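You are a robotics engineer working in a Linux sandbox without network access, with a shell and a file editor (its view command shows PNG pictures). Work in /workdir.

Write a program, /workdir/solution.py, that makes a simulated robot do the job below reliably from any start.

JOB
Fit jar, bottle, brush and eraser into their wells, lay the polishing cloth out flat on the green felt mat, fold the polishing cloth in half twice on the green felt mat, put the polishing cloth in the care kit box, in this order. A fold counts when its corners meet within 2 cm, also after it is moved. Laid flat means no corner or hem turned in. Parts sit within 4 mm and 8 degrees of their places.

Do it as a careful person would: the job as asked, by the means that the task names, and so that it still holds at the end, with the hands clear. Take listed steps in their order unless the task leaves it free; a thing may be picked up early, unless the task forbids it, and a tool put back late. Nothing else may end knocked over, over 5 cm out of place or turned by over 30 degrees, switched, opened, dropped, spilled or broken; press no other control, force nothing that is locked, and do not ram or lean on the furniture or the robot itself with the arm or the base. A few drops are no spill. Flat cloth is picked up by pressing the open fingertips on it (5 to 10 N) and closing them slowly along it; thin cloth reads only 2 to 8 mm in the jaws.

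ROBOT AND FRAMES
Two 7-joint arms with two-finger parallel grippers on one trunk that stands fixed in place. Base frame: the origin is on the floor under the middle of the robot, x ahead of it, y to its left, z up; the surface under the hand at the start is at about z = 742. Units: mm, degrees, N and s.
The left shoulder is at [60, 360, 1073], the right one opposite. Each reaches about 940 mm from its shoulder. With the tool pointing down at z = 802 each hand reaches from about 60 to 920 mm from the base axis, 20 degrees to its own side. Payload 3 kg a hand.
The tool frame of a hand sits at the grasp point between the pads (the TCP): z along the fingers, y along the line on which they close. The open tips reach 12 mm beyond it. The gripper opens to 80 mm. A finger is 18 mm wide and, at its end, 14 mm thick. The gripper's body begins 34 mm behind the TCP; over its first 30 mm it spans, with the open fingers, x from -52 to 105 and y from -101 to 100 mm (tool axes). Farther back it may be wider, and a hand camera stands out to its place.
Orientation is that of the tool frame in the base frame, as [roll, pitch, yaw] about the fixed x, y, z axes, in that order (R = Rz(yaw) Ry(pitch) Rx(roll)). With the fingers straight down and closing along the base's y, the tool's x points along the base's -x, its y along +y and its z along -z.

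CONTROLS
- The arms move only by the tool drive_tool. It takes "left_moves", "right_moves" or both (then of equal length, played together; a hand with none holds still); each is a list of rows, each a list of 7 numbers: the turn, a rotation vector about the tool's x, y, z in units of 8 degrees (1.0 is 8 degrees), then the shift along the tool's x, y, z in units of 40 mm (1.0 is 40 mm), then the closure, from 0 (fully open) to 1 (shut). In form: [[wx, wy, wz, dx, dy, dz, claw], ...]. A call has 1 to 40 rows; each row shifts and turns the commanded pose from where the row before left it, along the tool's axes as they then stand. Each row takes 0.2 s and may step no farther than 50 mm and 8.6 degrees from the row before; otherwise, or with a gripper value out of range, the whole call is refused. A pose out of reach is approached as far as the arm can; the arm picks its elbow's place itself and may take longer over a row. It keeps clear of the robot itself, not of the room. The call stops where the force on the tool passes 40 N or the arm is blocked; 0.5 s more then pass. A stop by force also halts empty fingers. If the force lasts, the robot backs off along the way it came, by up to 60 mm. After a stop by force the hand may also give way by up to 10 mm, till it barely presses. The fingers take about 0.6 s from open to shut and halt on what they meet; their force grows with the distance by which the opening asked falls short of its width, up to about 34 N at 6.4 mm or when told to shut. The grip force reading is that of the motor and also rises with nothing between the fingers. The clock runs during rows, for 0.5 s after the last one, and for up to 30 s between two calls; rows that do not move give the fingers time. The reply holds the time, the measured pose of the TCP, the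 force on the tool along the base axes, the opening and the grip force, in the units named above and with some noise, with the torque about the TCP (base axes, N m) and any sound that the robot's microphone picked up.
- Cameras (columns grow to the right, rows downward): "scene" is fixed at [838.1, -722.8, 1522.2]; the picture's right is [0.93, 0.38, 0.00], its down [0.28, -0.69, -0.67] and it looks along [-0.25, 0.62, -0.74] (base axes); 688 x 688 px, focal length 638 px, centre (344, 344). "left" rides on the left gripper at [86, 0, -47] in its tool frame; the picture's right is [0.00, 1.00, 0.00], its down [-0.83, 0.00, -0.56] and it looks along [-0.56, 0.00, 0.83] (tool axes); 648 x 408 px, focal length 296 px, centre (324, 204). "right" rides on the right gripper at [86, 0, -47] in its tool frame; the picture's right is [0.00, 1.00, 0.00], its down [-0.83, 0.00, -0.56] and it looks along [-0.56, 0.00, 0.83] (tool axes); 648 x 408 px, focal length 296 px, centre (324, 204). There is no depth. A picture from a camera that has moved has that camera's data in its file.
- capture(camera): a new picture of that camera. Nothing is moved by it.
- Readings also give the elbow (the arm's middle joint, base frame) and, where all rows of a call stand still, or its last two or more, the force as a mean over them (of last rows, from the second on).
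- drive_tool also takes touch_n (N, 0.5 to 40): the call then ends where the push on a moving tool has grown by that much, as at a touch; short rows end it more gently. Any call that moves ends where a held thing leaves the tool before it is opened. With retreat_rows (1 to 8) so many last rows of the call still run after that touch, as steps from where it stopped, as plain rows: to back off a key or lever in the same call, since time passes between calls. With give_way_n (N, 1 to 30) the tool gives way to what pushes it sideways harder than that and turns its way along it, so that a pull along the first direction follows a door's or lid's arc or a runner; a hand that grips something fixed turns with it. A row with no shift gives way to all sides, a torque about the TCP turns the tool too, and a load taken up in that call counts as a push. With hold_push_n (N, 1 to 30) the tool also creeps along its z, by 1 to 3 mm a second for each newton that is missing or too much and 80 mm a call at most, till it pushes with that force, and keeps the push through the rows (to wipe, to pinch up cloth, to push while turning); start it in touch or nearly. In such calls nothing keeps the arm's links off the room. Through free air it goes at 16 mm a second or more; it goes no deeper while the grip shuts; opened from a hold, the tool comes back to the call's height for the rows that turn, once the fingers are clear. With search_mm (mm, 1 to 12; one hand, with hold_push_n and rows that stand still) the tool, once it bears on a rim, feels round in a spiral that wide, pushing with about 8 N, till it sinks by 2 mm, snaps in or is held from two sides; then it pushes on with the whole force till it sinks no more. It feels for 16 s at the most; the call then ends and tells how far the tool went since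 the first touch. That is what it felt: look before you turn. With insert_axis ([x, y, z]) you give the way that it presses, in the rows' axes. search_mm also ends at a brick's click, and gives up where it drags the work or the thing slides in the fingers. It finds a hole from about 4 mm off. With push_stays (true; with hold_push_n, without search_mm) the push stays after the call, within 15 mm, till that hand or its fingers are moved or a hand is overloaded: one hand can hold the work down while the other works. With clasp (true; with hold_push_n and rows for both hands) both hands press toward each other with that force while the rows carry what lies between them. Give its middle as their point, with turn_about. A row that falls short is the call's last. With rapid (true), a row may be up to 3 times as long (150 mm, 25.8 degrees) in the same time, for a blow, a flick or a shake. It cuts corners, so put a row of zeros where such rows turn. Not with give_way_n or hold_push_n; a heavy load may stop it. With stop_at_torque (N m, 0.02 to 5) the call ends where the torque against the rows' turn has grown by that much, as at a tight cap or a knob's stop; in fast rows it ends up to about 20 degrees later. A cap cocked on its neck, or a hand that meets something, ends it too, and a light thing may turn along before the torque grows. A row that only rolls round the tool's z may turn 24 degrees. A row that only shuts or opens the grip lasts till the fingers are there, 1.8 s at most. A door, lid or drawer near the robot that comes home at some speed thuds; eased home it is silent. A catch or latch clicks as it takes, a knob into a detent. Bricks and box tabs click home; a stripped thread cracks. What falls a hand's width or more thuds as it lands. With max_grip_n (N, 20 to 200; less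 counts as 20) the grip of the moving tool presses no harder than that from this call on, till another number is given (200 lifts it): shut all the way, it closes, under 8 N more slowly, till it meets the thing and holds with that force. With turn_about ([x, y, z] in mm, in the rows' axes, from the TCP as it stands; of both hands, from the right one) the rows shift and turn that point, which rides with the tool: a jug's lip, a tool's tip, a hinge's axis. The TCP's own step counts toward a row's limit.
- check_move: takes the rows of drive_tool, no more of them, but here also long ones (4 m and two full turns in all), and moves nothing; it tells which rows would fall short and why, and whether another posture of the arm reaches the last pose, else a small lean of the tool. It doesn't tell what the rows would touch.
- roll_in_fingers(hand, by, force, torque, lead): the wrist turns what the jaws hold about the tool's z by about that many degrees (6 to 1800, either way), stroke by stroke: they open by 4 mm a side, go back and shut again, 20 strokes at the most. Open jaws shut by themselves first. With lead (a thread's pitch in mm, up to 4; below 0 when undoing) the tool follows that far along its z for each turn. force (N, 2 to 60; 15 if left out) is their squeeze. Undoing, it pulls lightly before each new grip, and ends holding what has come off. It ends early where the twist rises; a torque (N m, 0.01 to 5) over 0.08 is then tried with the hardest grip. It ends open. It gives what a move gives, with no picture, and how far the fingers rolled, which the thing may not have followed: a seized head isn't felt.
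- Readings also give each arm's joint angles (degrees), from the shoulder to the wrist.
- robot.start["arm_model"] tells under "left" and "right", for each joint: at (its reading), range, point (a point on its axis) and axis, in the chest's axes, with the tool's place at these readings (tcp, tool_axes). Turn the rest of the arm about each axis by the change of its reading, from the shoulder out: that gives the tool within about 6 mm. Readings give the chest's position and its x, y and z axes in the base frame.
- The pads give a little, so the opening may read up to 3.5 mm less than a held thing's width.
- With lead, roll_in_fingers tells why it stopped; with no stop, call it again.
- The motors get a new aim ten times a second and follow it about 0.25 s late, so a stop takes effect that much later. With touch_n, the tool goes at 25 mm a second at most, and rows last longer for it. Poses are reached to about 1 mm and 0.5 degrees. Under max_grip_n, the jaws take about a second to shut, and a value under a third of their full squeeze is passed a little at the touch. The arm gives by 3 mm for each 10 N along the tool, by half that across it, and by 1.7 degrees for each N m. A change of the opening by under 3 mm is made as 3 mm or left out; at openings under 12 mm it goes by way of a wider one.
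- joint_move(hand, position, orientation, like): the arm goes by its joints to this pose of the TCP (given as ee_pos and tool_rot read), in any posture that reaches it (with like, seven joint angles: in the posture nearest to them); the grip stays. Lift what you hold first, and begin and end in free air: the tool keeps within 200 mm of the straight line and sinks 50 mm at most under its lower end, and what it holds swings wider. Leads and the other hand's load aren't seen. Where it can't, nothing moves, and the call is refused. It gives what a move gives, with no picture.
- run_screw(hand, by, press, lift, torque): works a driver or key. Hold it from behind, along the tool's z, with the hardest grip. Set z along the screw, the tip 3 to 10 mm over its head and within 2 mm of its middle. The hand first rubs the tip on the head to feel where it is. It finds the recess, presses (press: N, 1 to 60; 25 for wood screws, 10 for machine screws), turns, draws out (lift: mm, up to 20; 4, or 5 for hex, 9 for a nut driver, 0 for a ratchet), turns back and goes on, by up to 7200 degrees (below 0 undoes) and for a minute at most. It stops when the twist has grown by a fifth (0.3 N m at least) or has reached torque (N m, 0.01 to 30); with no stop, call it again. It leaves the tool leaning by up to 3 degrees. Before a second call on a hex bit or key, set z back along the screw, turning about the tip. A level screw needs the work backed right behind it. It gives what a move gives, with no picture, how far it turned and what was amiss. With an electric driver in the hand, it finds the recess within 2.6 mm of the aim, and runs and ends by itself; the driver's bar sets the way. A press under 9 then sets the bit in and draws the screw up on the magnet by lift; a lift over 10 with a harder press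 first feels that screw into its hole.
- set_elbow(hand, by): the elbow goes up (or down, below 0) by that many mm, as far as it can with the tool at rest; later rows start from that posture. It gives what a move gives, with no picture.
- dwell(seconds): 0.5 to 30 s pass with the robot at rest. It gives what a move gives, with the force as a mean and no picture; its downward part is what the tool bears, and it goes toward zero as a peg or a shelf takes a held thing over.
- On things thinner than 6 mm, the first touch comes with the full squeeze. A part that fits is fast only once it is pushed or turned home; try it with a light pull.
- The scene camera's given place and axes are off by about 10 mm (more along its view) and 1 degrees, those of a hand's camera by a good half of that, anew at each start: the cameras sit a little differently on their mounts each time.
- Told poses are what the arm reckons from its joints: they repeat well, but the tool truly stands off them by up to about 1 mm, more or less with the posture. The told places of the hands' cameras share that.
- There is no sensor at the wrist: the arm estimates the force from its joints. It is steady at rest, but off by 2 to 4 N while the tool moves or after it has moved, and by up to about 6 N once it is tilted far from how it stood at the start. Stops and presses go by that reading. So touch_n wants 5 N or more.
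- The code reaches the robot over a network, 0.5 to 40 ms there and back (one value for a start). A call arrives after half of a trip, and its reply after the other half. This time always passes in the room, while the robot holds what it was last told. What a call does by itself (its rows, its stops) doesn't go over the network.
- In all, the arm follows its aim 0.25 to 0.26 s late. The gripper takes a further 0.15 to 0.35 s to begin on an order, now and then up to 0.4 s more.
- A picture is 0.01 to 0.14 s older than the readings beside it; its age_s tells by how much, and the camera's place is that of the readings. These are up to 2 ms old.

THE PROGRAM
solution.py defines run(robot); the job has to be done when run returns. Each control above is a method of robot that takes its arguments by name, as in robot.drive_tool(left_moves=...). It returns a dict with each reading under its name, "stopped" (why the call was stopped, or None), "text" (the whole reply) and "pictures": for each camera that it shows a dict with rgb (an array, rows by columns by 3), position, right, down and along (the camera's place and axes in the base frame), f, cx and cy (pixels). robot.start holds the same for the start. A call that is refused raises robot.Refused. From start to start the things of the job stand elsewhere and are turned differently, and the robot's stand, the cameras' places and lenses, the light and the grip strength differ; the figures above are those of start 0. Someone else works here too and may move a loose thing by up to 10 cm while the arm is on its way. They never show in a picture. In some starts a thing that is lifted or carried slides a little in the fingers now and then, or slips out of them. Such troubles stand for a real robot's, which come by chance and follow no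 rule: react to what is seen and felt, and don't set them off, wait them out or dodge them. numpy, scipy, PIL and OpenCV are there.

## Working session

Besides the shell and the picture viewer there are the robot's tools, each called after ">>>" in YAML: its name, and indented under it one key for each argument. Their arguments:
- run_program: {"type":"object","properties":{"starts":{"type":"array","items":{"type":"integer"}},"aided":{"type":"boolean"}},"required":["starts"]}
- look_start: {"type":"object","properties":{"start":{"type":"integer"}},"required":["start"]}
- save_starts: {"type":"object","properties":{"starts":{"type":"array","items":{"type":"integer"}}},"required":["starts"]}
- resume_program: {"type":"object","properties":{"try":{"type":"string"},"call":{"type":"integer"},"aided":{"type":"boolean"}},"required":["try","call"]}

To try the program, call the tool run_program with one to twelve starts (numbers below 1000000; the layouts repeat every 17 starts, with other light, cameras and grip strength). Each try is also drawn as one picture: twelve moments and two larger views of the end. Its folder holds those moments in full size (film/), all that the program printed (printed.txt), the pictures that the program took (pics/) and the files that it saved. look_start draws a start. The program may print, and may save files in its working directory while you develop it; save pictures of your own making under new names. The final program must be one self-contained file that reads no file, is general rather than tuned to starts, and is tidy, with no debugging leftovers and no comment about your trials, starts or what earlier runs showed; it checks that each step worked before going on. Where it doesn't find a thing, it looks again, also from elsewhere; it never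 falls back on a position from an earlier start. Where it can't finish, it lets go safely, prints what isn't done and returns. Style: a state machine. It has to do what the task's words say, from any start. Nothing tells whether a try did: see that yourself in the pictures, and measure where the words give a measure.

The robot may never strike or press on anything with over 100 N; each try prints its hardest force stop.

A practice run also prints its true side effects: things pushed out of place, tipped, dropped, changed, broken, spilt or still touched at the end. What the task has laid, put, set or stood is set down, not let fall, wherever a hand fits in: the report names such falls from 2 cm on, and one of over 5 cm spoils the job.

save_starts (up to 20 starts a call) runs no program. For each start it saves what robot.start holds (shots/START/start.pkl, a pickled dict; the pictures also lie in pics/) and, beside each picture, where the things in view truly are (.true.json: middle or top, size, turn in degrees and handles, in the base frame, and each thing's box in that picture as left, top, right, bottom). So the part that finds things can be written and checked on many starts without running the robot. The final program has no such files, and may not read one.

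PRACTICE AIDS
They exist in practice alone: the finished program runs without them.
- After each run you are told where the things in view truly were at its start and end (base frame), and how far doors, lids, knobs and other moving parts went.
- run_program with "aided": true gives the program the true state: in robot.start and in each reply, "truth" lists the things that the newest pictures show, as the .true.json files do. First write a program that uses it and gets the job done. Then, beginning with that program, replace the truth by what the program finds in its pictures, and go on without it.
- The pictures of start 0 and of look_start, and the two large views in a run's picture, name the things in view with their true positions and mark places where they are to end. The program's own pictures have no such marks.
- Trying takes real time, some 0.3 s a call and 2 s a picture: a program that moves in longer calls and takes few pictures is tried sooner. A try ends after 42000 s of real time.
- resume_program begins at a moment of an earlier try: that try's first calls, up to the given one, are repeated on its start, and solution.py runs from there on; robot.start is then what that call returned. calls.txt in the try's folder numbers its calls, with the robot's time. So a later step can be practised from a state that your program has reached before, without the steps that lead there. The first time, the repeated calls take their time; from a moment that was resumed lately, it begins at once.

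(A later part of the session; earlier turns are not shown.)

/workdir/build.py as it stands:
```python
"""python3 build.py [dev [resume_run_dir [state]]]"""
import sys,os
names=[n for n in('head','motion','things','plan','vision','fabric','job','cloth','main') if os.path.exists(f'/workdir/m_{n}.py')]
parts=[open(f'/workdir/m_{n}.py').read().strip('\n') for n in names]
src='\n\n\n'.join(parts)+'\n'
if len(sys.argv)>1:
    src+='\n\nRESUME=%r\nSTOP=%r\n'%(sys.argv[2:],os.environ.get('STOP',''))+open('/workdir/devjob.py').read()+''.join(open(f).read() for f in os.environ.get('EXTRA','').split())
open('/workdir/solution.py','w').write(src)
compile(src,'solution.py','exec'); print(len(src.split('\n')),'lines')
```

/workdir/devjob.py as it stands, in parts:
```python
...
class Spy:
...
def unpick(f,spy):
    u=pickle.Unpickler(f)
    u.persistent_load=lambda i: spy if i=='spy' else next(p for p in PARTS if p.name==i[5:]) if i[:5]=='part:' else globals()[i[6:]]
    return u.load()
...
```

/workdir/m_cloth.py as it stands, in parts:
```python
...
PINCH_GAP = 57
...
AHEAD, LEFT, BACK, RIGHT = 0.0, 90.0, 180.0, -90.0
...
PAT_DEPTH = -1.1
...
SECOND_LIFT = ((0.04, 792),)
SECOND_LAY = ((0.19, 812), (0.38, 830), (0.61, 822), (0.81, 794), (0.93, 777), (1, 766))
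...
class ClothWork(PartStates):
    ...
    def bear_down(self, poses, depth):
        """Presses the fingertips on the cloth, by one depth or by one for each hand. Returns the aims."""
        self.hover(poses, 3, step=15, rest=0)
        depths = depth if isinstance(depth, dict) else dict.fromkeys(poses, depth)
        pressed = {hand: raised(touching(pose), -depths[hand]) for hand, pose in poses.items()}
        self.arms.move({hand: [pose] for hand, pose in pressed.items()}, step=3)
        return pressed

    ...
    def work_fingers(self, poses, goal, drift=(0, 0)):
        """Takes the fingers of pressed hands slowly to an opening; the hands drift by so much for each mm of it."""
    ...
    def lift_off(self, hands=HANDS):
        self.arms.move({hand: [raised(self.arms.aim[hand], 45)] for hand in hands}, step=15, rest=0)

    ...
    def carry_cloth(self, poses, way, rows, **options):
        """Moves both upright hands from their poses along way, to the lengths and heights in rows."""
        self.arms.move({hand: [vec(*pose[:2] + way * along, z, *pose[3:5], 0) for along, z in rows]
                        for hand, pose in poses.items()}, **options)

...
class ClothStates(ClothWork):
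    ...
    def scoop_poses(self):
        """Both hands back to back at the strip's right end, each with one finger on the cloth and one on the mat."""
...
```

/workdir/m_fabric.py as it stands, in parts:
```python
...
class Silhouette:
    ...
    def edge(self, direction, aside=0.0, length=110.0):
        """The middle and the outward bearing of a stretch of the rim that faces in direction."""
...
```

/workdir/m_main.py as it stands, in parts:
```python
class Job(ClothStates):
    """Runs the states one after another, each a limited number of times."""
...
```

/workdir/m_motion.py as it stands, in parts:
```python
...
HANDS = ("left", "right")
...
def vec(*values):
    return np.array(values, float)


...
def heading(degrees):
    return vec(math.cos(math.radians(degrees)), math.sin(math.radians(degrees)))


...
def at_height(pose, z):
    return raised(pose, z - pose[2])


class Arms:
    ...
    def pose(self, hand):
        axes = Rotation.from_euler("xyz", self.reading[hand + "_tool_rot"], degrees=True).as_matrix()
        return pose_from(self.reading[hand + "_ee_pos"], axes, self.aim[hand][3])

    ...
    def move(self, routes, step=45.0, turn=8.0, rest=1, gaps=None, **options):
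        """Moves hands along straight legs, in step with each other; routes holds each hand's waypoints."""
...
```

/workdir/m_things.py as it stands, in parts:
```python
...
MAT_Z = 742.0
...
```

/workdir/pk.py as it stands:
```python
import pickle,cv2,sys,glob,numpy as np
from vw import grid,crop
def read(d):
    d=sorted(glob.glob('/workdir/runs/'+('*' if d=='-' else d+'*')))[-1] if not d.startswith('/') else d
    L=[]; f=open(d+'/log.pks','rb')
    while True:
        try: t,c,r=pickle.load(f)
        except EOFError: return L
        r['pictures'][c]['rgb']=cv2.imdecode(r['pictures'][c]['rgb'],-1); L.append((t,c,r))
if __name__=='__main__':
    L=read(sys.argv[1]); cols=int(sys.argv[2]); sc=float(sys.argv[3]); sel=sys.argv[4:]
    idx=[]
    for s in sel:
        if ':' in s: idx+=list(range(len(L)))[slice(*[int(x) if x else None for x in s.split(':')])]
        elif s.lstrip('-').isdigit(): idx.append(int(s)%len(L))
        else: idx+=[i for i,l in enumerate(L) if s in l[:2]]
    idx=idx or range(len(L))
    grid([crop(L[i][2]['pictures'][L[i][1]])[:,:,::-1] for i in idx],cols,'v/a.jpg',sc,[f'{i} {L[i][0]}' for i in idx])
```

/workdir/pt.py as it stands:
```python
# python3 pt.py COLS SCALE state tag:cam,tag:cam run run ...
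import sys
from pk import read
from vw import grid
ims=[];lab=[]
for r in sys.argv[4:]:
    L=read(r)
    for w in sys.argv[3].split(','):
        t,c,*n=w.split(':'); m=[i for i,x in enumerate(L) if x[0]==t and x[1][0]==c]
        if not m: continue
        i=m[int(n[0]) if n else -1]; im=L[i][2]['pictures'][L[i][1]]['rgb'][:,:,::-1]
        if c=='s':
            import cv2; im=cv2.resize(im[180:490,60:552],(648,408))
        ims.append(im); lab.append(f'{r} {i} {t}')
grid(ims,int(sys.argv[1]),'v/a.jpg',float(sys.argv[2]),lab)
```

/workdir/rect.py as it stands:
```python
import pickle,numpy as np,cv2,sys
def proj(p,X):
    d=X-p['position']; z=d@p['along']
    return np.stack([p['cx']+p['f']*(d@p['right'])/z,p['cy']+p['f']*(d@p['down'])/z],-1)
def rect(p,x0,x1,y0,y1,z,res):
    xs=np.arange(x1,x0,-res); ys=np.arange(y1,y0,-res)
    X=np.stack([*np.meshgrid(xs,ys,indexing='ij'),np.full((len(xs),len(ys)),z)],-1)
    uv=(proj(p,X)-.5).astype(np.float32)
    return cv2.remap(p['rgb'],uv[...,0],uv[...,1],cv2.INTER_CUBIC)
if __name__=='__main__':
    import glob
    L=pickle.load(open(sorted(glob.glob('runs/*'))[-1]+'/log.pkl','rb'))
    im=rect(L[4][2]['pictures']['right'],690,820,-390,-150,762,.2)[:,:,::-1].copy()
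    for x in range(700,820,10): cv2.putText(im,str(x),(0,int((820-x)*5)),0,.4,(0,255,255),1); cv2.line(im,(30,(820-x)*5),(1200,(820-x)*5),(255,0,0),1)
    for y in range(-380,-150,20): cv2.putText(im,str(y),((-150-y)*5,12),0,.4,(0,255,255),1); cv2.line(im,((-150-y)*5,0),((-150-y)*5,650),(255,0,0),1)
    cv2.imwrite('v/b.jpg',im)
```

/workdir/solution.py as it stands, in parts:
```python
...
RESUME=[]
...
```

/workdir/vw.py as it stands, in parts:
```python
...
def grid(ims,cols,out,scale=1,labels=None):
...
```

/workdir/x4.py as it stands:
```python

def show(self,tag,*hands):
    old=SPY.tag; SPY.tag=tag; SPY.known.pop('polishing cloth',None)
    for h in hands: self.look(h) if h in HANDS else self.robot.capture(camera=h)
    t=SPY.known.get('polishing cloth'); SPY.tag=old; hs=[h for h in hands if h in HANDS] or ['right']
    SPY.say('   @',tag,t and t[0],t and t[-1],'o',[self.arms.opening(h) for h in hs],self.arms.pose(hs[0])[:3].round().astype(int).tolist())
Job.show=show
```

```bash
cd /workdir && for r in 263 297 280; do echo ==== $r; sed -n '/== fold_twice/,/== square_packet/p' runs/105_start$r/trace.txt | grep -v "truth [a-oq-z]\|truth polish b\|cpu" | cut -c1-250 | head -42; done; grep -h "passed" runs/105_start271/trace.txt runs/105_start288/trace.txt | cut -c1-330
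```

```text
==== 263
== fold_twice  (after call 172)
#173 t=232.9 real 0 n=1   | l [622.3, 118.1, 1030.6] [-179.9, -20.0, 167.6] F[0.1, -0.1, 0.9] o80.1 g0 | r [429.4, -439.7, 1000.8] [-179.7, 0.0, -179.9] F[-0.2, -1.2, -0.2] o79.8 g0
#174 t=238.0 real 2 n=23   | l [685.8, -8.1, 889.8] [-176.5, 15.0, 0.1] F[0.5, 0.2, 0.6] o56.7 g0 | r [496.2, -13.1, 891.5] [176.3, 20.0, 179.9] F[0.0, -2.3, 1.3] o56.7 g0
#175 pic 41 left fold_twice
#176 pic 42 right fold_twice
#177 t=239.8 real 1 n=6   | l [685.0, -6.2, 786.5] [-176.5, 14.9, 0.2] F[0.2, -1.0, 1.7] o56.7 g0 | r [575.8, -13.2, 788.1] [176.4, 20.0, 179.9] F[0.2, -4.2, 0.4] o56.7 g0
#178 t=240.8 real 1 n=2   | l [685.0, -6.8, 760.4] [-176.5, 15.0, 0.3] F[-0.4, 0.1, 1.0] o56.7 g0 | r [576.2, -12.8, 762.7] [176.3, 20.0, -180.0] F[0.6, -3.4, 3.7] o56.7 g0
#179 t=242.3 real 3 n=5   | l [685.6, -7.0, 757.7] [-177.3, 14.9, -0.5] F[-8.4, 7.3, 15.9] o55.8 g0 | r [575.9, -12.8, 758.6] [176.7, 20.1, 180.0] F[1.3, -6.0, 8.6] o56.7 g0
#180 t=244.4 real 6 n=8 {'max_grip_n': 200}  | l [686.5, 10.1, 757.5] [-176.8, 14.4, 0.0] F[-0.7, -3.7, 13.6] o14.7 g0 | r [577.0, 7.2, 758.0] [176.4, 20.2, 179.6] F[0.1, -6.1, 8.9] o16.2 g4
#181 t=245.5 real 3 n=3   | l [685.3, 15.0, 757.7] [-176.7, 14.8, 0.1] F[1.4, -1.8, 4.2] o15.0 g0 | r [576.1, 9.8, 759.3] [176.5, 20.1, 179.7] F[-0.5, -2.3, 0.7] o15.0 g1
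#182 t=247.0 real 5 n=1 {'max_grip_n': 20}  | l [684.6, 15.5, 758.1] [-176.4, 15.1, 0.1] F[-0.7, -1.3, 4.8] o6.0 g23 | r [577.3, 9.9, 760.6] [176.4, 19.8, 179.5] F[2.5, -3.2, 2.8] o6.6 g18
#183 t=248.6 real 5 n=3   | l [684.2, 24.5, 790.7] [-179.8, 15.0, 0.3] F[-2.6, 0.4, 0.4] o6.0 g20 | r [576.6, 18.6, 793.2] [179.6, 19.9, 179.7] F[4.6, -3.5, 1.1] o2.7 g19
#184 pic 43 left fold_twice
     truth polishing cloth [[704, 276, 743], [700, 23, 774], [704, 22, 781], [710, 282, 744]] 0.44 807.0
#185 t=252.6 real 14 n=17   | l [683.6, 239.9, 766.1] [-179.8, 15.0, 0.3] F[-0.2, 0.4, 1.6] o6.0 g21 | r [577.6, 234.1, 771.0] [179.8, 20.2, 179.8] F[0.6, -6.7, 9.5] o2.7 g19
#186 t=254.9 real 9 n=9 {'max_grip_n': 200}  | l [684.1, 261.9, 766.1] [-179.7, 14.9, 0.3] F[0.4, 0.1, 0.9] o49.8 g0 | r [577.2, 255.7, 767.4] [179.9, 20.0, 179.8] F[0.1, -5.1, 3.2] o50.4 g0
#187 t=256.0 real 3 n=3   | l [683.8, 262.4, 810.7] [-179.7, 15.0, 0.3] F[0.5, -1.1, 0.6] o49.8 g0 | r [577.6, 255.3, 812.1] [179.9, 20.0, 179.9] F[0.5, -3.6, 1.1] o50.4 g0
#188 t=257.6 real 1 n=3   | l [684.3, 214.4, 801.6] [-179.8, 15.1, 0.3] F[0.1, 0.3, 1.0] o6.0 g0 | r [577.0, 208.3, 803.9] [179.8, 19.9, 179.8] F[1.2, -1.1, 0.8] o6.9 g0
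#189 t=259.2 real 4 n=3   | l [684.4, 214.4, 761.5] [-179.7, 15.0, 0.3] F[-0.2, 0.8, 3.5] o6.0 g0 | r [577.6, 208.5, 763.2] [179.8, 19.8, 179.8] F[0.8, -2.4, 1.9] o5.7 g0
#190 t=260.1 real 3 n=2   | l [684.6, 214.6, 761.1] [-179.7, 15.0, 0.4] F[-0.2, 1.4, 5.6] o6.0 g0 | r [577.8, 208.8, 761.5] [179.8, 19.8, 179.8] F[0.4, -2.2, 2.6] o5.7 g0
#191 t=262.8 real 11 n=11 {'max_grip_n': 200}  | l [684.5, 240.5, 761.0] [-179.9, 14.9, 0.2] F[0.8, -1.6, 4.9] o59.4 g0 | r [577.7, 235.6, 761.7] [-179.9, 19.9, 179.9] F[0.9, -3.7, -0.3] o59.7 g0
#192 t=263.9 real 4 n=3   | l [684.3, 242.4, 803.9] [-179.8, 14.9, 0.3] F[0.5, 0.1, 0.6] o59.4 g0 | r [577.1, 235.7, 807.1] [-180.0, 20.0, 179.9] F[1.2, -3.8, 0.0] o59.7 g0
#193 t=265.0 real 2 n=3   | l [684.0, 241.8, 889.3] [-179.8, 14.9, 0.3] F[-0.2, 0.3, 1.4] o59.4 g0 | r [498.2, 235.9, 891.1] [-180.0, 20.1, 179.8] F[1.4, -2.9, 2.9] o59.7 g0
== place_packet  (after call 193)
#194 t=265.7 real 0 n=1   | r [497.2, 236.0, 891.9] [-179.9, 19.9, 179.9] F[0.6, -2.9, 2.0] o59.7 g0
#195 t=269.6 real 2 n=17   | r [429.1, -441.3, 996.5] [179.7, 0.1, 179.9] F[1.0, -1.2, 1.3] o79.8 g0
#196 t=270.4 real 0 n=1   | l [684.0, 241.6, 889.6] [-179.8, 15.0, 0.3] F[0.1, -0.3, 1.6] o59.4 g0
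#197 t=275.5 real 2 n=23   | l [619.4, 207.5, 1030.4] [179.9, -20.2, 172.2] F[-0.9, 0.7, 1.7] o79.5 g0
#198 pic 44 left place_packet
     truth polishing cloth [[707, 304, 743], [710, 333, 753], [705, 343, 743], [712, 308, 744]] 0.3 760.0
   > cloth share 0.300 yaw -7.1 [628. 271.] [[567, 373], [540, 205], [694, 177], [714, 334]] [170, 157, 158, 152, 234, 217] TRUE ([31, 15, 36, 6, 39, 27], (0.3, 760.0))
#199 t=276.4 real 0 n=1   | l [619.5, 207.6, 1030.3] [179.9, -20.2, 172.1] F[-1.0, 0.5, 1.4] o79.5 g0
#200 t=277.9 real 1 n=5   | l [628.1, 269.9, 890.1] [-179.7, 0.2, 172.9] F[0.8, 0.7, 0.9] o79.5 g0
#201 pic 45 left place_packet
#202 t=278.9 real 0 n=2   | l [628.8, 270.6, 801.5] [-179.8, 0.2, 172.9] F[0.0, -1.5, 1.8] o79.5 g0
#203 t=280.0 real 1 n=3   | l [628.6, 269.2, 759.9] [-179.8, 0.2, 172.9] F[-0.3, 0.5, 1.0] o79.5 g0
#204 t=281.3 real 4 n=4   | l [629.4, 269.5, 757.7] [179.9, 0.3, 173.0] F[-3.5, -0.5, 12.6] o79.5 g0
#205 t=283.6 real 7 n=9   | l [663.1, 50.3, 757.7] [-180.0, 0.2, -179.9] F[-1.4, 2.9, 9.0] o79.8 g0
#206 t=284.5 real 2 n=2   | l [661.7, 49.6, 804.1] [-179.6, 0.1, -179.9] F[-0.1, 0.4, 0.4] o79.5 g0
== place_packet  (after call 206)
#207 t=285.8 real 1 n=4   | l [661.4, 50.1, 891.0] [-179.6, 0.1, 180.0] F[-0.6, -0.4, 0.9] o79.5 g0
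#208 t=287.3 real 1 n=5   | l [639.8, 87.5, 1030.2] [-180.0, -19.7, 167.1] F[0.1, 0.8, 1.1] o79.5 g0
==== 297
== fold_twice  (after call 327)
#328 t=458.7 real 0 n=1   | l [621.3, 118.2, 1030.3] [-179.9, -19.9, 168.3] F[-0.5, -0.5, 0.5] o79.9 g0 | r [428.8, -439.8, 1000.0] [-179.9, 0.0, 179.8] F[-0.1, 1.7, -1.2] o79.7 g0
#329 t=463.8 real 2 n=23   | l [682.8, -6.1, 889.0] [-176.3, 15.3, -0.7] F[0.5, 0.8, 0.4] o57.1 g0 | r [493.1, -9.2, 890.3] [176.3, 19.8, 179.2] F[-0.5, 0.1, -0.3] o56.6 g0
#330 pic 80 left fold_twice
#331 pic 81 right fold_twice
#332 t=465.6 real 1 n=6   | l [682.6, -5.7, 785.9] [-176.3, 15.2, -0.7] F[0.0, 1.7, 0.8] o57.1 g0 | r [573.1, -9.6, 787.5] [176.2, 19.8, 179.2] F[-0.6, 0.4, -0.3] o56.6 g0
#333 t=466.6 real 1 n=2   | l [682.8, -6.1, 760.7] [-176.3, 15.2, -0.7] F[-2.4, 0.0, 1.2] o57.1 g0 | r [573.5, -9.8, 762.1] [176.2, 19.9, 179.2] F[-0.4, 1.0, 1.8] o56.6 g0
#334 t=468.1 real 3 n=5   | l [683.3, -6.0, 758.1] [-177.3, 15.1, -1.3] F[-6.6, 6.4, 14.2] o56.4 g0 | r [573.5, -9.4, 758.4] [176.7, 20.0, 179.3] F[-0.9, 0.1, 7.9] o56.6 g0
#335 t=470.4 real 7 n=8 {'max_grip_n': 200}  | l [683.8, 10.6, 757.8] [-176.9, 14.6, -1.1] F[-1.9, -1.6, 14.0] o13.9 g0 | r [573.4, 10.8, 757.4] [176.1, 20.1, 179.3] F[-2.2, -3.8, 7.5] o14.4 g1
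#336 t=472.0 real 4 n=3   | l [682.8, 15.3, 758.2] [-176.5, 15.3, -0.6] F[-1.0, -0.2, 3.9] o16.3 g0 | r [573.8, 12.7, 758.9] [176.1, 20.1, 179.3] F[-1.9, -0.2, 0.6] o14.4 g0
#337 t=474.0 real 6 n=1 {'max_grip_n': 20}  | l [683.2, 15.7, 758.3] [-176.5, 15.2, -0.6] F[-4.2, 1.0, 5.0] o6.2 g18 | r [574.8, 12.1, 760.0] [176.2, 19.9, 179.3] F[1.4, 2.2, 1.9] o3.6 g22
#338 t=475.1 real 4 n=3   | l [682.8, 24.8, 790.8] [179.9, 15.2, -0.7] F[-1.1, 0.0, 2.2] o6.0 g17 | r [574.3, 21.7, 792.2] [179.6, 19.9, 179.2] F[-0.5, 1.0, -0.5] o3.6 g22
#339 pic 82 left fold_twice
     truth polishing cloth [[703, 272, 743], [696, 23, 773], [702, 22, 780], [708, 278, 743]] 0.45 808.0
#340 t=479.5 real 15 n=17   | l [685.4, 239.6, 765.5] [179.9, 15.2, -0.7] F[-3.6, -0.8, 2.7] o6.2 g18 | r [576.4, 236.5, 768.3] [179.8, 19.8, 179.2] F[1.1, 0.4, 2.5] o4.1 g22
#341 t=481.8 real 8 n=9 {'max_grip_n': 200}  | l [685.9, 261.6, 765.5] [179.8, 15.2, -0.8] F[-1.8, 0.6, 0.6] o49.4 g0 | r [576.3, 258.4, 766.3] [-180.0, 20.0, 179.3] F[-1.4, 0.7, -0.4] o49.9 g0
#342 t=482.9 real 2 n=3   | l [685.6, 262.1, 809.8] [179.8, 15.3, -0.7] F[0.5, 2.1, 1.3] o49.4 g0 | r [576.8, 257.7, 811.7] [-180.0, 20.0, 179.3] F[-2.1, 0.9, -1.3] o49.9 g0
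#343 t=484.5 real 1 n=3   | l [685.1, 215.5, 800.7] [179.9, 15.3, -0.6] F[-0.2, 0.0, 2.4] o5.5 g0 | r [575.9, 211.0, 803.0] [179.7, 19.9, 179.3] F[-1.5, 2.0, -1.5] o5.3 g0
#344 t=485.8 real 3 n=3   | l [685.2, 215.2, 761.4] [-180.0, 15.3, -0.6] F[-0.8, 1.2, 4.7] o5.5 g0 | r [575.9, 210.7, 762.0] [179.7, 19.9, 179.3] F[-1.7, 0.6, 0.8] o5.3 g0
#345 t=486.7 real 3 n=2   | l [685.6, 215.2, 761.0] [-180.0, 15.2, -0.6] F[-1.8, 1.3, 8.4] o5.5 g0 | r [575.7, 210.8, 760.3] [179.7, 19.9, 179.3] F[-1.0, 1.1, 1.3] o5.3 g0
#346 t=489.4 real 15 n=11 {'max_grip_n': 200}  | l [686.0, 240.4, 761.3] [179.8, 14.7, -0.9] F[-2.1, -1.8, 9.1] o59.3 g0 | r [576.0, 238.4, 760.6] [179.9, 19.9, 179.1] F[0.4, -0.5, 0.5] o60.0 g0
#347 t=490.7 real 5 n=3   | l [685.4, 242.5, 803.2] [179.9, 14.9, -0.7] F[-2.0, -0.7, 2.5] o59.8 g0 | r [576.3, 238.1, 804.7] [179.9, 19.9, 179.1] F[-1.1, 0.8, -1.8] o60.2 g0
#348 t=491.9 real 1 n=3   | l [685.5, 241.8, 889.5] [179.9, 15.2, -0.7] F[-0.6, 0.1, 1.1] o59.8 g0 | r [496.0, 239.5, 891.1] [179.8, 19.9, 179.1] F[-2.3, 1.3, -0.4] o60.2 g0
== place_packet  (after call 348)
#349 t=492.6 real 0 n=1   | r [496.3, 239.4, 890.8] [179.9, 19.9, 179.1] F[-1.8, 1.2, -0.7] o60.2 g0
#350 t=496.6 real 2 n=17   | r [432.0, -440.7, 999.9] [-179.9, 0.2, -180.0] F[-0.6, 2.3, -1.1] o79.9 g0
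#351 t=497.3 real 0 n=1   | l [685.8, 241.9, 889.3] [179.9, 15.2, -0.7] F[-1.6, 1.0, 0.7] o59.8 g0
#352 t=502.6 real 3 n=24   | l [620.9, 208.3, 1030.1] [179.8, -20.0, 172.3] F[-1.0, 0.0, 1.3] o79.7 g0
#353 pic 83 left place_packet
     truth polishing cloth [[703, 290, 743], [681, 315, 750], [703, 305, 746], [708, 297, 744]] 0.26 772.0
   > cloth share 0.268 yaw -3.3 [631. 235.] [[565, 319], [551, 167], [713, 160], [703, 304]] [153, 162, 144, 139, 217, 205] TRUE ([34, 24, 10, 9, 15, 33], (0.26, 772.0))
#354 t=503.5 real 1 n=1   | l [621.0, 208.3, 1030.0] [179.9, -20.0, 172.2] F[-1.1, 0.0, 1.3] o79.7 g0
#355 t=505.0 real 1 n=5   | l [631.0, 235.1, 890.5] [179.7, 0.0, 176.9] F[-1.3, 1.0, 2.1] o79.7 g0
#356 pic 84 left place_packet
#357 t=506.1 real 1 n=2   | l [630.7, 234.7, 801.6] [179.7, 0.0, 176.9] F[-0.4, 1.3, 0.4] o79.7 g0
#358 t=507.2 real 2 n=3   | l [631.1, 235.1, 760.8] [179.8, 0.0, 176.9] F[-1.0, 1.1, 3.0] o79.7 g0
#359 t=508.5 real 5 n=4   | l [631.2, 235.3, 759.2] [-179.9, 0.1, 176.8] F[-2.2, 2.2, 12.8] o79.4 g0
#360 t=510.6 real 8 n=8   | l [663.3, 51.1, 758.9] [179.7, 0.2, -179.8] F[0.5, 4.6, 11.2] o79.7 g0
#361 t=511.6 real 3 n=2   | l [662.0, 50.4, 802.6] [179.8, 0.1, -179.8] F[0.9, 0.7, 1.6] o79.7 g0
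== place_packet  (after call 361)
#362 t=512.9 real 1 n=4   | l [661.6, 50.1, 890.4] [179.8, 0.2, -179.8] F[-0.2, 0.6, 1.1] o79.7 g0
#363 t=514.4 real 1 n=5   | l [641.4, 82.5, 1029.3] [-180.0, -20.1, 167.0] F[0.8, 0.1, 0.3] o79.7 g0
==== 280
== fold_twice  (after call 182)
#183 t=249.8 real 0 n=1   | l [621.9, 117.6, 1029.1] [-180.0, -20.2, 168.1] F[-0.2, -1.2, 0.4] o79.7 g0 | r [430.9, -439.8, 1000.2] [-180.0, 0.1, -179.9] F[-1.0, 1.1, -0.9] o79.4 g0
#184 t=254.9 real 3 n=23   | l [686.2, -6.9, 890.4] [-176.3, 15.0, 0.3] F[-0.3, -1.9, -0.4] o56.6 g0 | r [495.5, -12.7, 889.3] [176.6, 19.8, 180.0] F[0.2, 0.2, 0.2] o56.6 g0
#185 pic 42 left fold_twice
#186 pic 43 right fold_twice
#187 t=256.8 real 1 n=6   | l [686.5, -6.5, 787.2] [-176.4, 15.0, 0.4] F[-0.6, -2.5, 0.1] o56.6 g0 | r [574.9, -12.6, 786.0] [176.6, 19.7, -180.0] F[0.1, 1.3, 1.1] o56.6 g0
#188 t=257.9 real 1 n=2   | l [685.9, -7.1, 760.9] [-176.4, 15.0, 0.3] F[-0.1, -0.8, 1.8] o56.6 g0 | r [575.3, -12.0, 760.7] [176.6, 19.8, 180.0] F[1.0, 1.0, 0.3] o56.6 g0
#189 t=259.4 real 4 n=5   | l [686.1, -7.0, 758.0] [-177.1, 15.0, -0.2] F[-6.6, 5.0, 14.1] o55.7 g0 | r [575.4, -11.8, 758.5] [177.3, 19.9, -179.8] F[-0.1, -0.4, 10.4] o56.6 g1
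#190 t=261.5 real 6 n=8 {'max_grip_n': 200}  | l [687.1, 10.4, 757.7] [-176.8, 14.7, -0.2] F[-0.3, -4.6, 9.3] o13.8 g0 | r [576.0, 7.5, 758.0] [176.3, 20.0, 179.9] F[-0.9, -4.4, 14.0] o14.4 g0
#191 t=263.3 real 5 n=3   | l [686.1, 14.9, 758.5] [-176.5, 15.0, 0.2] F[-0.3, -1.6, 0.3] o15.7 g0 | r [575.2, 10.3, 758.3] [176.4, 19.9, 180.0] F[1.2, 0.2, 3.3] o14.7 g0
#192 t=265.6 real 8 n=1 {'max_grip_n': 20}  | l [685.8, 14.9, 758.2] [-176.3, 14.9, 0.2] F[-1.2, -1.6, 2.6] o6.1 g22 | r [575.6, 10.5, 758.7] [176.4, 19.5, 180.0] F[0.9, 1.1, 2.7] o3.8 g22
#193 t=266.7 real 5 n=3   | l [685.5, 23.8, 791.9] [-179.7, 14.8, 0.2] F[-1.9, -1.4, -0.6] o5.8 g22 | r [575.2, 19.1, 791.0] [-179.8, 19.6, -179.7] F[1.9, 0.9, 0.7] o3.5 g21
#194 pic 44 left fold_twice
     truth polishing cloth [[698, 273, 743], [701, 22, 775], [705, 21, 782], [705, 280, 745]] 0.45 811.0
#195 t=270.7 real 16 n=17   | l [685.3, 239.7, 766.8] [-179.9, 15.1, 0.1] F[-1.4, -2.1, 0.6] o6.1 g22 | r [574.8, 234.2, 765.0] [-180.0, 19.9, -179.7] F[1.6, 0.9, 2.1] o3.5 g21
#196 t=273.0 real 8 n=9 {'max_grip_n': 200}  | l [685.4, 262.0, 766.8] [-179.9, 15.1, 0.1] F[-0.6, -2.7, 0.2] o50.2 g0 | r [574.6, 256.4, 765.4] [-179.9, 19.7, -179.6] F[0.7, 1.0, -0.2] o49.6 g0
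#197 t=274.1 real 2 n=3   | l [685.1, 262.1, 810.7] [-179.9, 15.0, 0.1] F[-0.8, -1.6, 0.4] o50.2 g0 | r [574.8, 256.7, 810.0] [-179.9, 19.7, -179.6] F[0.9, 1.0, -0.5] o49.6 g0
#198 t=276.1 real 1 n=3   | l [685.6, 215.1, 802.2] [-179.9, 15.1, 0.2] F[-0.5, -1.0, -0.3] o5.8 g0 | r [574.9, 209.8, 800.6] [-179.9, 19.6, -179.6] F[0.0, 1.2, 0.4] o5.4 g0
#199 t=277.2 real 2 n=3   | l [685.4, 214.7, 762.1] [-180.0, 15.2, 0.2] F[-1.1, -1.5, 2.1] o5.8 g0 | r [574.9, 210.3, 761.0] [180.0, 19.6, -179.6] F[0.4, 1.6, 1.3] o5.4 g0
#200 t=278.1 real 3 n=2   | l [685.4, 214.6, 761.2] [-179.9, 15.1, 0.2] F[-1.6, -1.1, 4.8] o5.8 g0 | r [575.3, 210.2, 760.2] [180.0, 19.7, -179.7] F[0.3, 1.3, 3.3] o5.4 g0
#201 t=280.8 real 10 n=11 {'max_grip_n': 200}  | l [686.3, 241.5, 761.0] [-179.8, 14.8, 0.0] F[-2.1, -4.3, 3.1] o59.5 g0 | r [575.0, 236.8, 760.4] [179.7, 19.7, -179.8] F[0.2, -0.7, 3.5] o60.2 g0
#202 t=281.9 real 2 n=3   | l [684.8, 242.0, 804.9] [-179.7, 14.9, 0.1] F[-0.6, -1.4, 0.7] o59.8 g0 | r [575.2, 236.9, 803.2] [179.7, 19.7, -179.8] F[-0.4, 1.4, -0.5] o60.5 g0
#203 t=283.2 real 1 n=3   | l [684.8, 242.0, 890.8] [-179.7, 14.9, 0.1] F[-0.6, -1.8, 0.4] o59.8 g0 | r [495.5, 236.4, 889.3] [179.7, 19.7, -179.8] F[0.1, 0.0, 0.5] o60.5 g0
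== place_packet  (after call 203)
#204 t=284.0 real 0 n=1   | r [495.7, 236.8, 889.4] [179.7, 19.7, -179.8] F[0.5, -0.4, 0.9] o60.5 g0
#205 t=287.9 real 2 n=17   | r [428.5, -440.0, 1003.2] [-179.9, 0.1, 179.9] F[-0.5, 0.5, -1.9] o80.0 g0
#206 t=288.6 real 0 n=1   | l [685.0, 241.9, 890.4] [-179.7, 14.9, 0.0] F[-0.2, -1.3, -0.1] o59.8 g0
#207 t=293.9 real 2 n=24   | l [620.4, 207.9, 1030.7] [-179.8, -20.0, 172.5] F[0.1, -1.6, 0.0] o79.7 g0
#208 pic 45 left place_packet
     truth polishing cloth [[704, 292, 743], [698, 294, 751], [705, 298, 746], [712, 298, 745]] 0.27 765.0
   > cloth share 0.275 yaw 0.0 [633. 225.] [[554, 306], [554, 156], [713, 148], [712, 297]] [150, 159, 149, 158, 224, 212] TRUE ([10, 9, 7, 10, 7, 16], (0.27, 765.0))
#209 t=294.9 real 0 n=1   | l [620.6, 207.9, 1030.6] [-179.8, -19.9, 172.4] F[0.2, -1.7, -0.2] o79.7 g0
#210 t=296.4 real 1 n=5   | l [633.0, 225.4, 889.5] [179.8, -0.4, 179.9] F[-0.8, -0.8, 1.0] o79.7 g0
#211 pic 46 left place_packet
#212 t=297.5 real 1 n=2   | l [633.0, 225.4, 801.2] [179.8, -0.2, 179.9] F[-0.7, -0.6, 0.9] o79.7 g0
#213 t=298.7 real 2 n=3   | l [633.2, 224.8, 760.1] [179.8, -0.2, 179.9] F[-1.7, -0.2, 1.6] o79.7 g0
#214 t=300.0 real 4 n=4   | l [633.6, 225.1, 758.5] [179.8, -0.1, 179.9] F[-5.7, 1.0, 14.9] o79.7 g1
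#215 t=302.1 real 6 n=8   | l [663.4, 50.6, 758.5] [179.8, 0.0, -179.9] F[-1.1, 3.3, 13.0] o79.7 g0
#216 t=303.0 real 2 n=2   | l [661.7, 49.7, 802.9] [179.8, -0.2, 179.9] F[-0.9, -2.0, 0.7] o79.7 g0
== place_packet  (after call 216)
#217 t=304.4 real 1 n=4   | l [662.1, 49.9, 889.9] [179.9, -0.2, -180.0] F[-1.7, -0.7, 1.3] o79.7 g0
#218 t=305.9 real 1 n=5   | l [640.7, 78.6, 1030.3] [-179.9, -19.7, 166.9] F[-0.2, -0.6, -0.5] o79.7 g0
#204 t=274.0 real 3 n=8 {'max_grip_n': 200} stopped in row 4 (right hand): the force on the tool passed its limit at 47 N (the readings are from after the stop); the commanded pose is now the measured one | l [651.3, -33.9, 758.0] [-177.3, 14.6, -1.8] F[-0.5, 0.1, 0.6] o35.5 g0 | r [540.2, -30.5, 758.4] [177.8, 19.7, 178.6] F[-0
#261 t=375.0 real 2 n=4  stopped in row 4 (right hand): the force on the tool passed its limit at 40 N (the readings are from after the stop); the commanded pose is now the measured one | r [548.7, -103.9, 754.5] [-180.0, 0.1, -137.7] F[0.0, -2.0, 1.1] o79.9 g0 stops so far: 1, the hardest at 40 N
```

```bash
cd /workdir && python3 pt.py 4 0.62 place_strip:l:-1,fold_twice:l:-1,place_packet:l:0,check_packet:r:-1 105_start263 105_start297 105_start280 105_start314
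```

```text
(no output)
```

View /workdir/v/a.jpg

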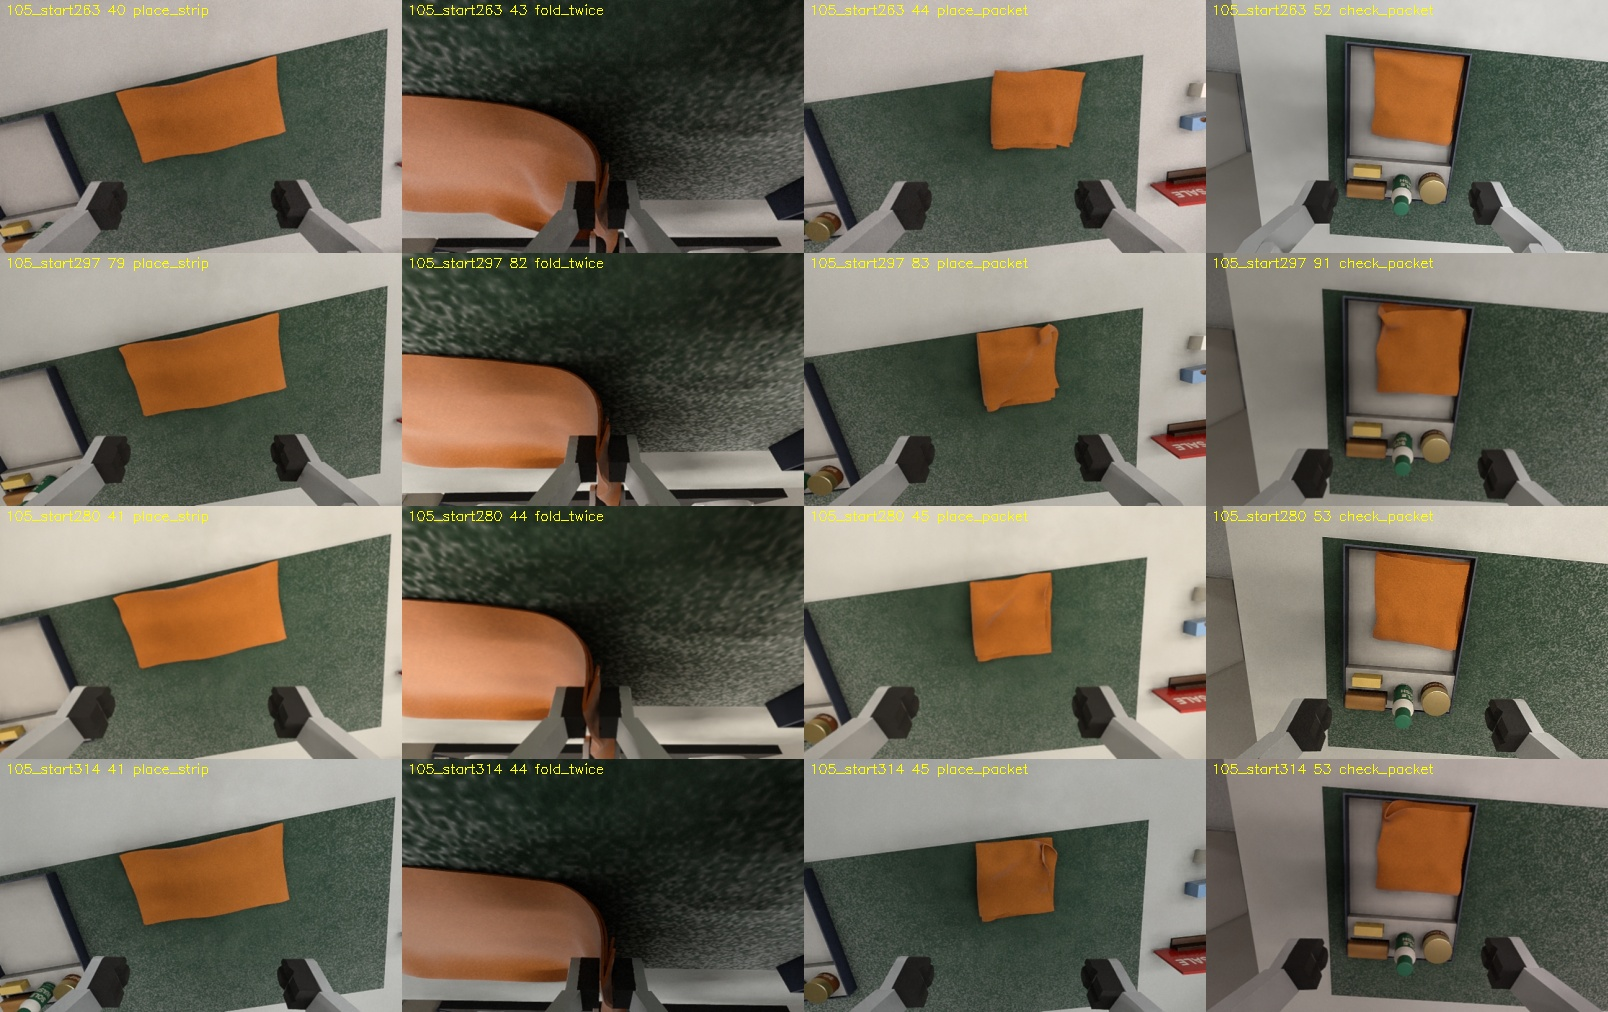

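```bash
cd /workdir && cat > x15.py <<'E'

def run(robot):
    global SPY
    SPY=spy=Spy(robot); job=Job(spy)
    f=sorted(glob.glob('/workdir/runs/%s*/snap_*_fold_twice.pkl'%RESUME[0]))[-1]
    job.__dict__.update(unpick(open(f,'rb'),spy)[1]); self=job
    cloth, arms, poses = self.cloth, self.arms, self.scoop_poses()
    inward = heading(cloth.yaw + LEFT)
    held = {hand: pose + vec(*inward * (PINCH_GAP - 12) / 2, 0, 0, 0, 0) for hand, pose in poses.items()}
    way = inward * ((cloth.edge(cloth.yaw + LEFT)[0] - (held["left"] + held["right"])[:2] / 2) @ inward - 43)
    arms.reading=robot.start; arms.gap=dict.fromkeys(HANDS,0)
    along,z=SECOND_LIFT[0]
    arms.aim={hand: vec(*pose[:2] + way * along, z, *pose[3:5], 0) for hand,pose in held.items()}
    S=lambda t: self.show(t,'left','right','scene')
    self.carry_cloth(held, way, SECOND_LAY, step=18); S('over')
    self.work_fingers(dict(arms.aim), 50, -inward / 2); S('open')
    self.lift_off(); S('lifted')
    pats = {hand: pose * (1, 1, 1, 1, 1, 0) + vec(*way - 25 * inward, 0, 0, 0, 0) for hand, pose in held.items()}
    arms.move({hand: [at_height(pose, MAT_Z + 60)] for hand, pose in pats.items()}, step=25, gaps=dict.fromkeys(HANDS, 6)); S('shut')
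    p=self.bear_down(pats,PAT_DEPTH); S('down')
    self.work_fingers(p,60,-inward/2); S('spread')
    self.lift_off(); S('after')
E
EXTRA="x4.py x15.py" python3 build.py dev 105_start263 x
```

```text
1958 lines
```

>>> resume_program:
  try: "105_start263"
  call: 184
  aided: true

```text
start 263: the program ran to its end; ended at 265 s after 29 calls; force stops 0; side effects: none; picture: runs/106_start263/film.png
truly, at the start (base frame, mm): shoe cream jar middle [708.0, 9.0, 763.0], turned -91.0 degrees; sole wash bottle middle [650.0, 121.0, 788.0], turned -131.0 degrees; polish brush middle [580.0, 39.0, 760.0], turned 120.0 degrees; suede eraser middle [791.0, -45.0, 758.0], turned 76.0 degrees; polishing cloth middle [785.0, 337.0, 753.0], its own corners [[663.0, 399.0, 744.0], [617.0, 274.0, 743.0], [902.0, 307.0, 743.0], [945.0, 412.0, 750.0]], 39% lying open; green felt mat top [760.0, 35.0, 742.0], turned 90.0 degrees; care kit box top [666.0, -270.0, 746.0], turned -90.0 degrees; care kit box middle [705.0, -270.0, 755.0], turned -90.0 degrees; number one cube middle [630.0, 590.0, 754.0], turned -96.0 degrees; harbour style block middle [692.0, 595.0, 754.0], turned -87.0 degrees
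truly, at the end (base frame, mm): shoe cream jar middle [807.0, -204.0, 771.0], turned -90.0 degrees; sole wash bottle middle [808.0, -261.0, 796.0], turned -131.0 degrees; polish brush middle [823.0, -328.0, 768.0], turned 90.0 degrees; suede eraser middle [785.0, -328.0, 766.0], turned 90.0 degrees; polishing cloth middle [630.0, 254.0, 747.0], its own corners [[707.0, 307.0, 743.0], [698.0, 249.0, 752.0], [706.0, 269.0, 759.0], [713.0, 311.0, 744.0]], 24% lying open; green felt mat top [760.0, 35.0, 742.0], turned 90.0 degrees; care kit box top [666.0, -270.0, 746.0], turned -90.0 degrees; number one cube middle [630.0, 590.0, 754.0], turned -96.0 degrees; harbour style block middle [692.0, 595.0, 754.0], turned -87.0 degrees; sale header middle [830.0, 610.0, 781.0], turned -90.0 degrees; header rack middle [830.0, 610.0, 750.0], turned -90.0 degrees
```

```bash
cd /workdir && grep "   @\|n=" runs/106_start263/trace.txt | cut -c1-230; cat > pv.py <<'E'
# python3 pv.py RUN tags [scale]: left, right, scene crop for each tag
import sys,cv2
from pk import read
from vw import grid
L=read(sys.argv[1]); ims=[];lab=[]
for tag in sys.argv[2].split(','):
    for i,(t,c,r) in enumerate(L):
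        if t==tag:
            im=r['pictures'][c]['rgb'][:,:,::-1]
            if c=='scene': im=cv2.resize(im[170:370,230:548],(648,408))
            ims.append(im); lab.append(f'{i} {t} {c}')
grid(ims,3,'v/a.jpg',float(sys.argv[3]) if len(sys.argv)>3 else 0.8,lab)
E
python3 pv.py 106 over,open,lifted,down,spread 0.75
```

```text
#1 t=252.6 real 22 n=17   | l [683.5, 240.0, 766.3] [-179.8, 15.0, 0.3] F[-0.2, 0.4, 1.6] o6.0 g21 | r [577.9, 234.0, 771.1] [179.8, 20.2, 179.8] F[0.6, -6.7, 9.5] o2.7 g19
   @ over [[707, 286, 743], [699, 238, 750], [703, 238, 757], [714, 290, 744]] 784.0 o [6.0, 2.7] [684, 240, 766]
#5 t=255.0 real 14 n=9 {'max_grip_n': 200}  | l [684.3, 262.0, 766.2] [-179.7, 15.0, 0.3] F[-0.1, -0.8, 1.5] o49.8 g0 | r [577.1, 255.7, 768.0] [179.8, 19.7, 179.8] F[0.1, -4.5, 2.8] o49.5 g0
   @ open [[709, 285, 743], [694, 231, 779], [704, 234, 782], [716, 289, 744]] 785.0 o [49.8, 49.5] [684, 262, 766]
#9 t=256.5 real 6 n=3   | l [683.8, 261.9, 810.6] [-179.7, 15.0, 0.3] F[-0.6, 0.7, 0.4] o49.8 g0 | r [577.3, 255.4, 812.3] [179.8, 19.8, 179.8] F[0.8, -3.7, 1.9] o49.5 g0
   @ lifted [[709, 285, 743], [699, 221, 752], [706, 223, 759], [716, 289, 744]] 780.0 o [49.8, 49.5] [684, 262, 811]
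#13 t=258.2 real 2 n=3   | l [684.4, 214.6, 801.3] [-179.7, 15.1, 0.4] F[-1.0, 0.3, 1.2] o6.0 g0 | r [576.9, 208.4, 803.8] [179.7, 20.0, 179.8] F[1.7, -3.8, 2.6] o5.1 g0
   @ shut [[709, 285, 743], [699, 221, 752], [706, 223, 758], [716, 289, 744]] 780.0 o [6.0, 5.1] [684, 215, 801]
#17 t=259.5 real 4 n=3   | l [684.8, 214.4, 762.4] [-179.7, 15.0, 0.4] F[-1.1, 0.3, 6.0] o6.0 g0 | r [577.4, 209.0, 764.0] [179.7, 20.0, 179.8] F[1.5, -3.1, 3.3] o5.1 g0
#18 t=260.4 real 4 n=2   | l [684.8, 214.3, 762.0] [-179.6, 14.9, 0.4] F[-0.9, 1.5, 8.1] o6.0 g0 | r [577.2, 208.9, 762.7] [179.6, 20.0, 179.8] F[1.6, -1.4, 5.0] o5.1 g0
   @ down [[709, 285, 743], [699, 223, 746], [705, 222, 746], [716, 289, 744]] 765.0 o [6.0, 5.1] [685, 214, 762]
#22 t=263.3 real 18 n=11 {'max_grip_n': 200}  | l [684.9, 240.2, 761.8] [-179.8, 14.8, 0.3] F[0.1, -1.8, 5.1] o59.4 g0 | r [577.8, 235.6, 761.9] [179.8, 19.7, 179.8] F[0.6, -3.9, 2.2] o59.7 g0
   @ spread [[705, 307, 743], [698, 261, 746], [703, 278, 745], [711, 311, 744]] 764.0 o [59.4, 59.7] [685, 240, 762]
#26 t=264.5 real 5 n=3   | l [684.4, 241.3, 803.7] [-179.8, 14.9, 0.3] F[-0.4, 0.2, -0.4] o60.0 g0 | r [577.8, 235.3, 806.6] [179.8, 19.7, 179.9] F[1.3, -4.1, -0.4] o59.7 g0
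   @ after [[707, 307, 743], [698, 249, 752], [706, 269, 759], [713, 311, 744]] 764.0 o [60.0, 59.7] [684, 241, 804]
```

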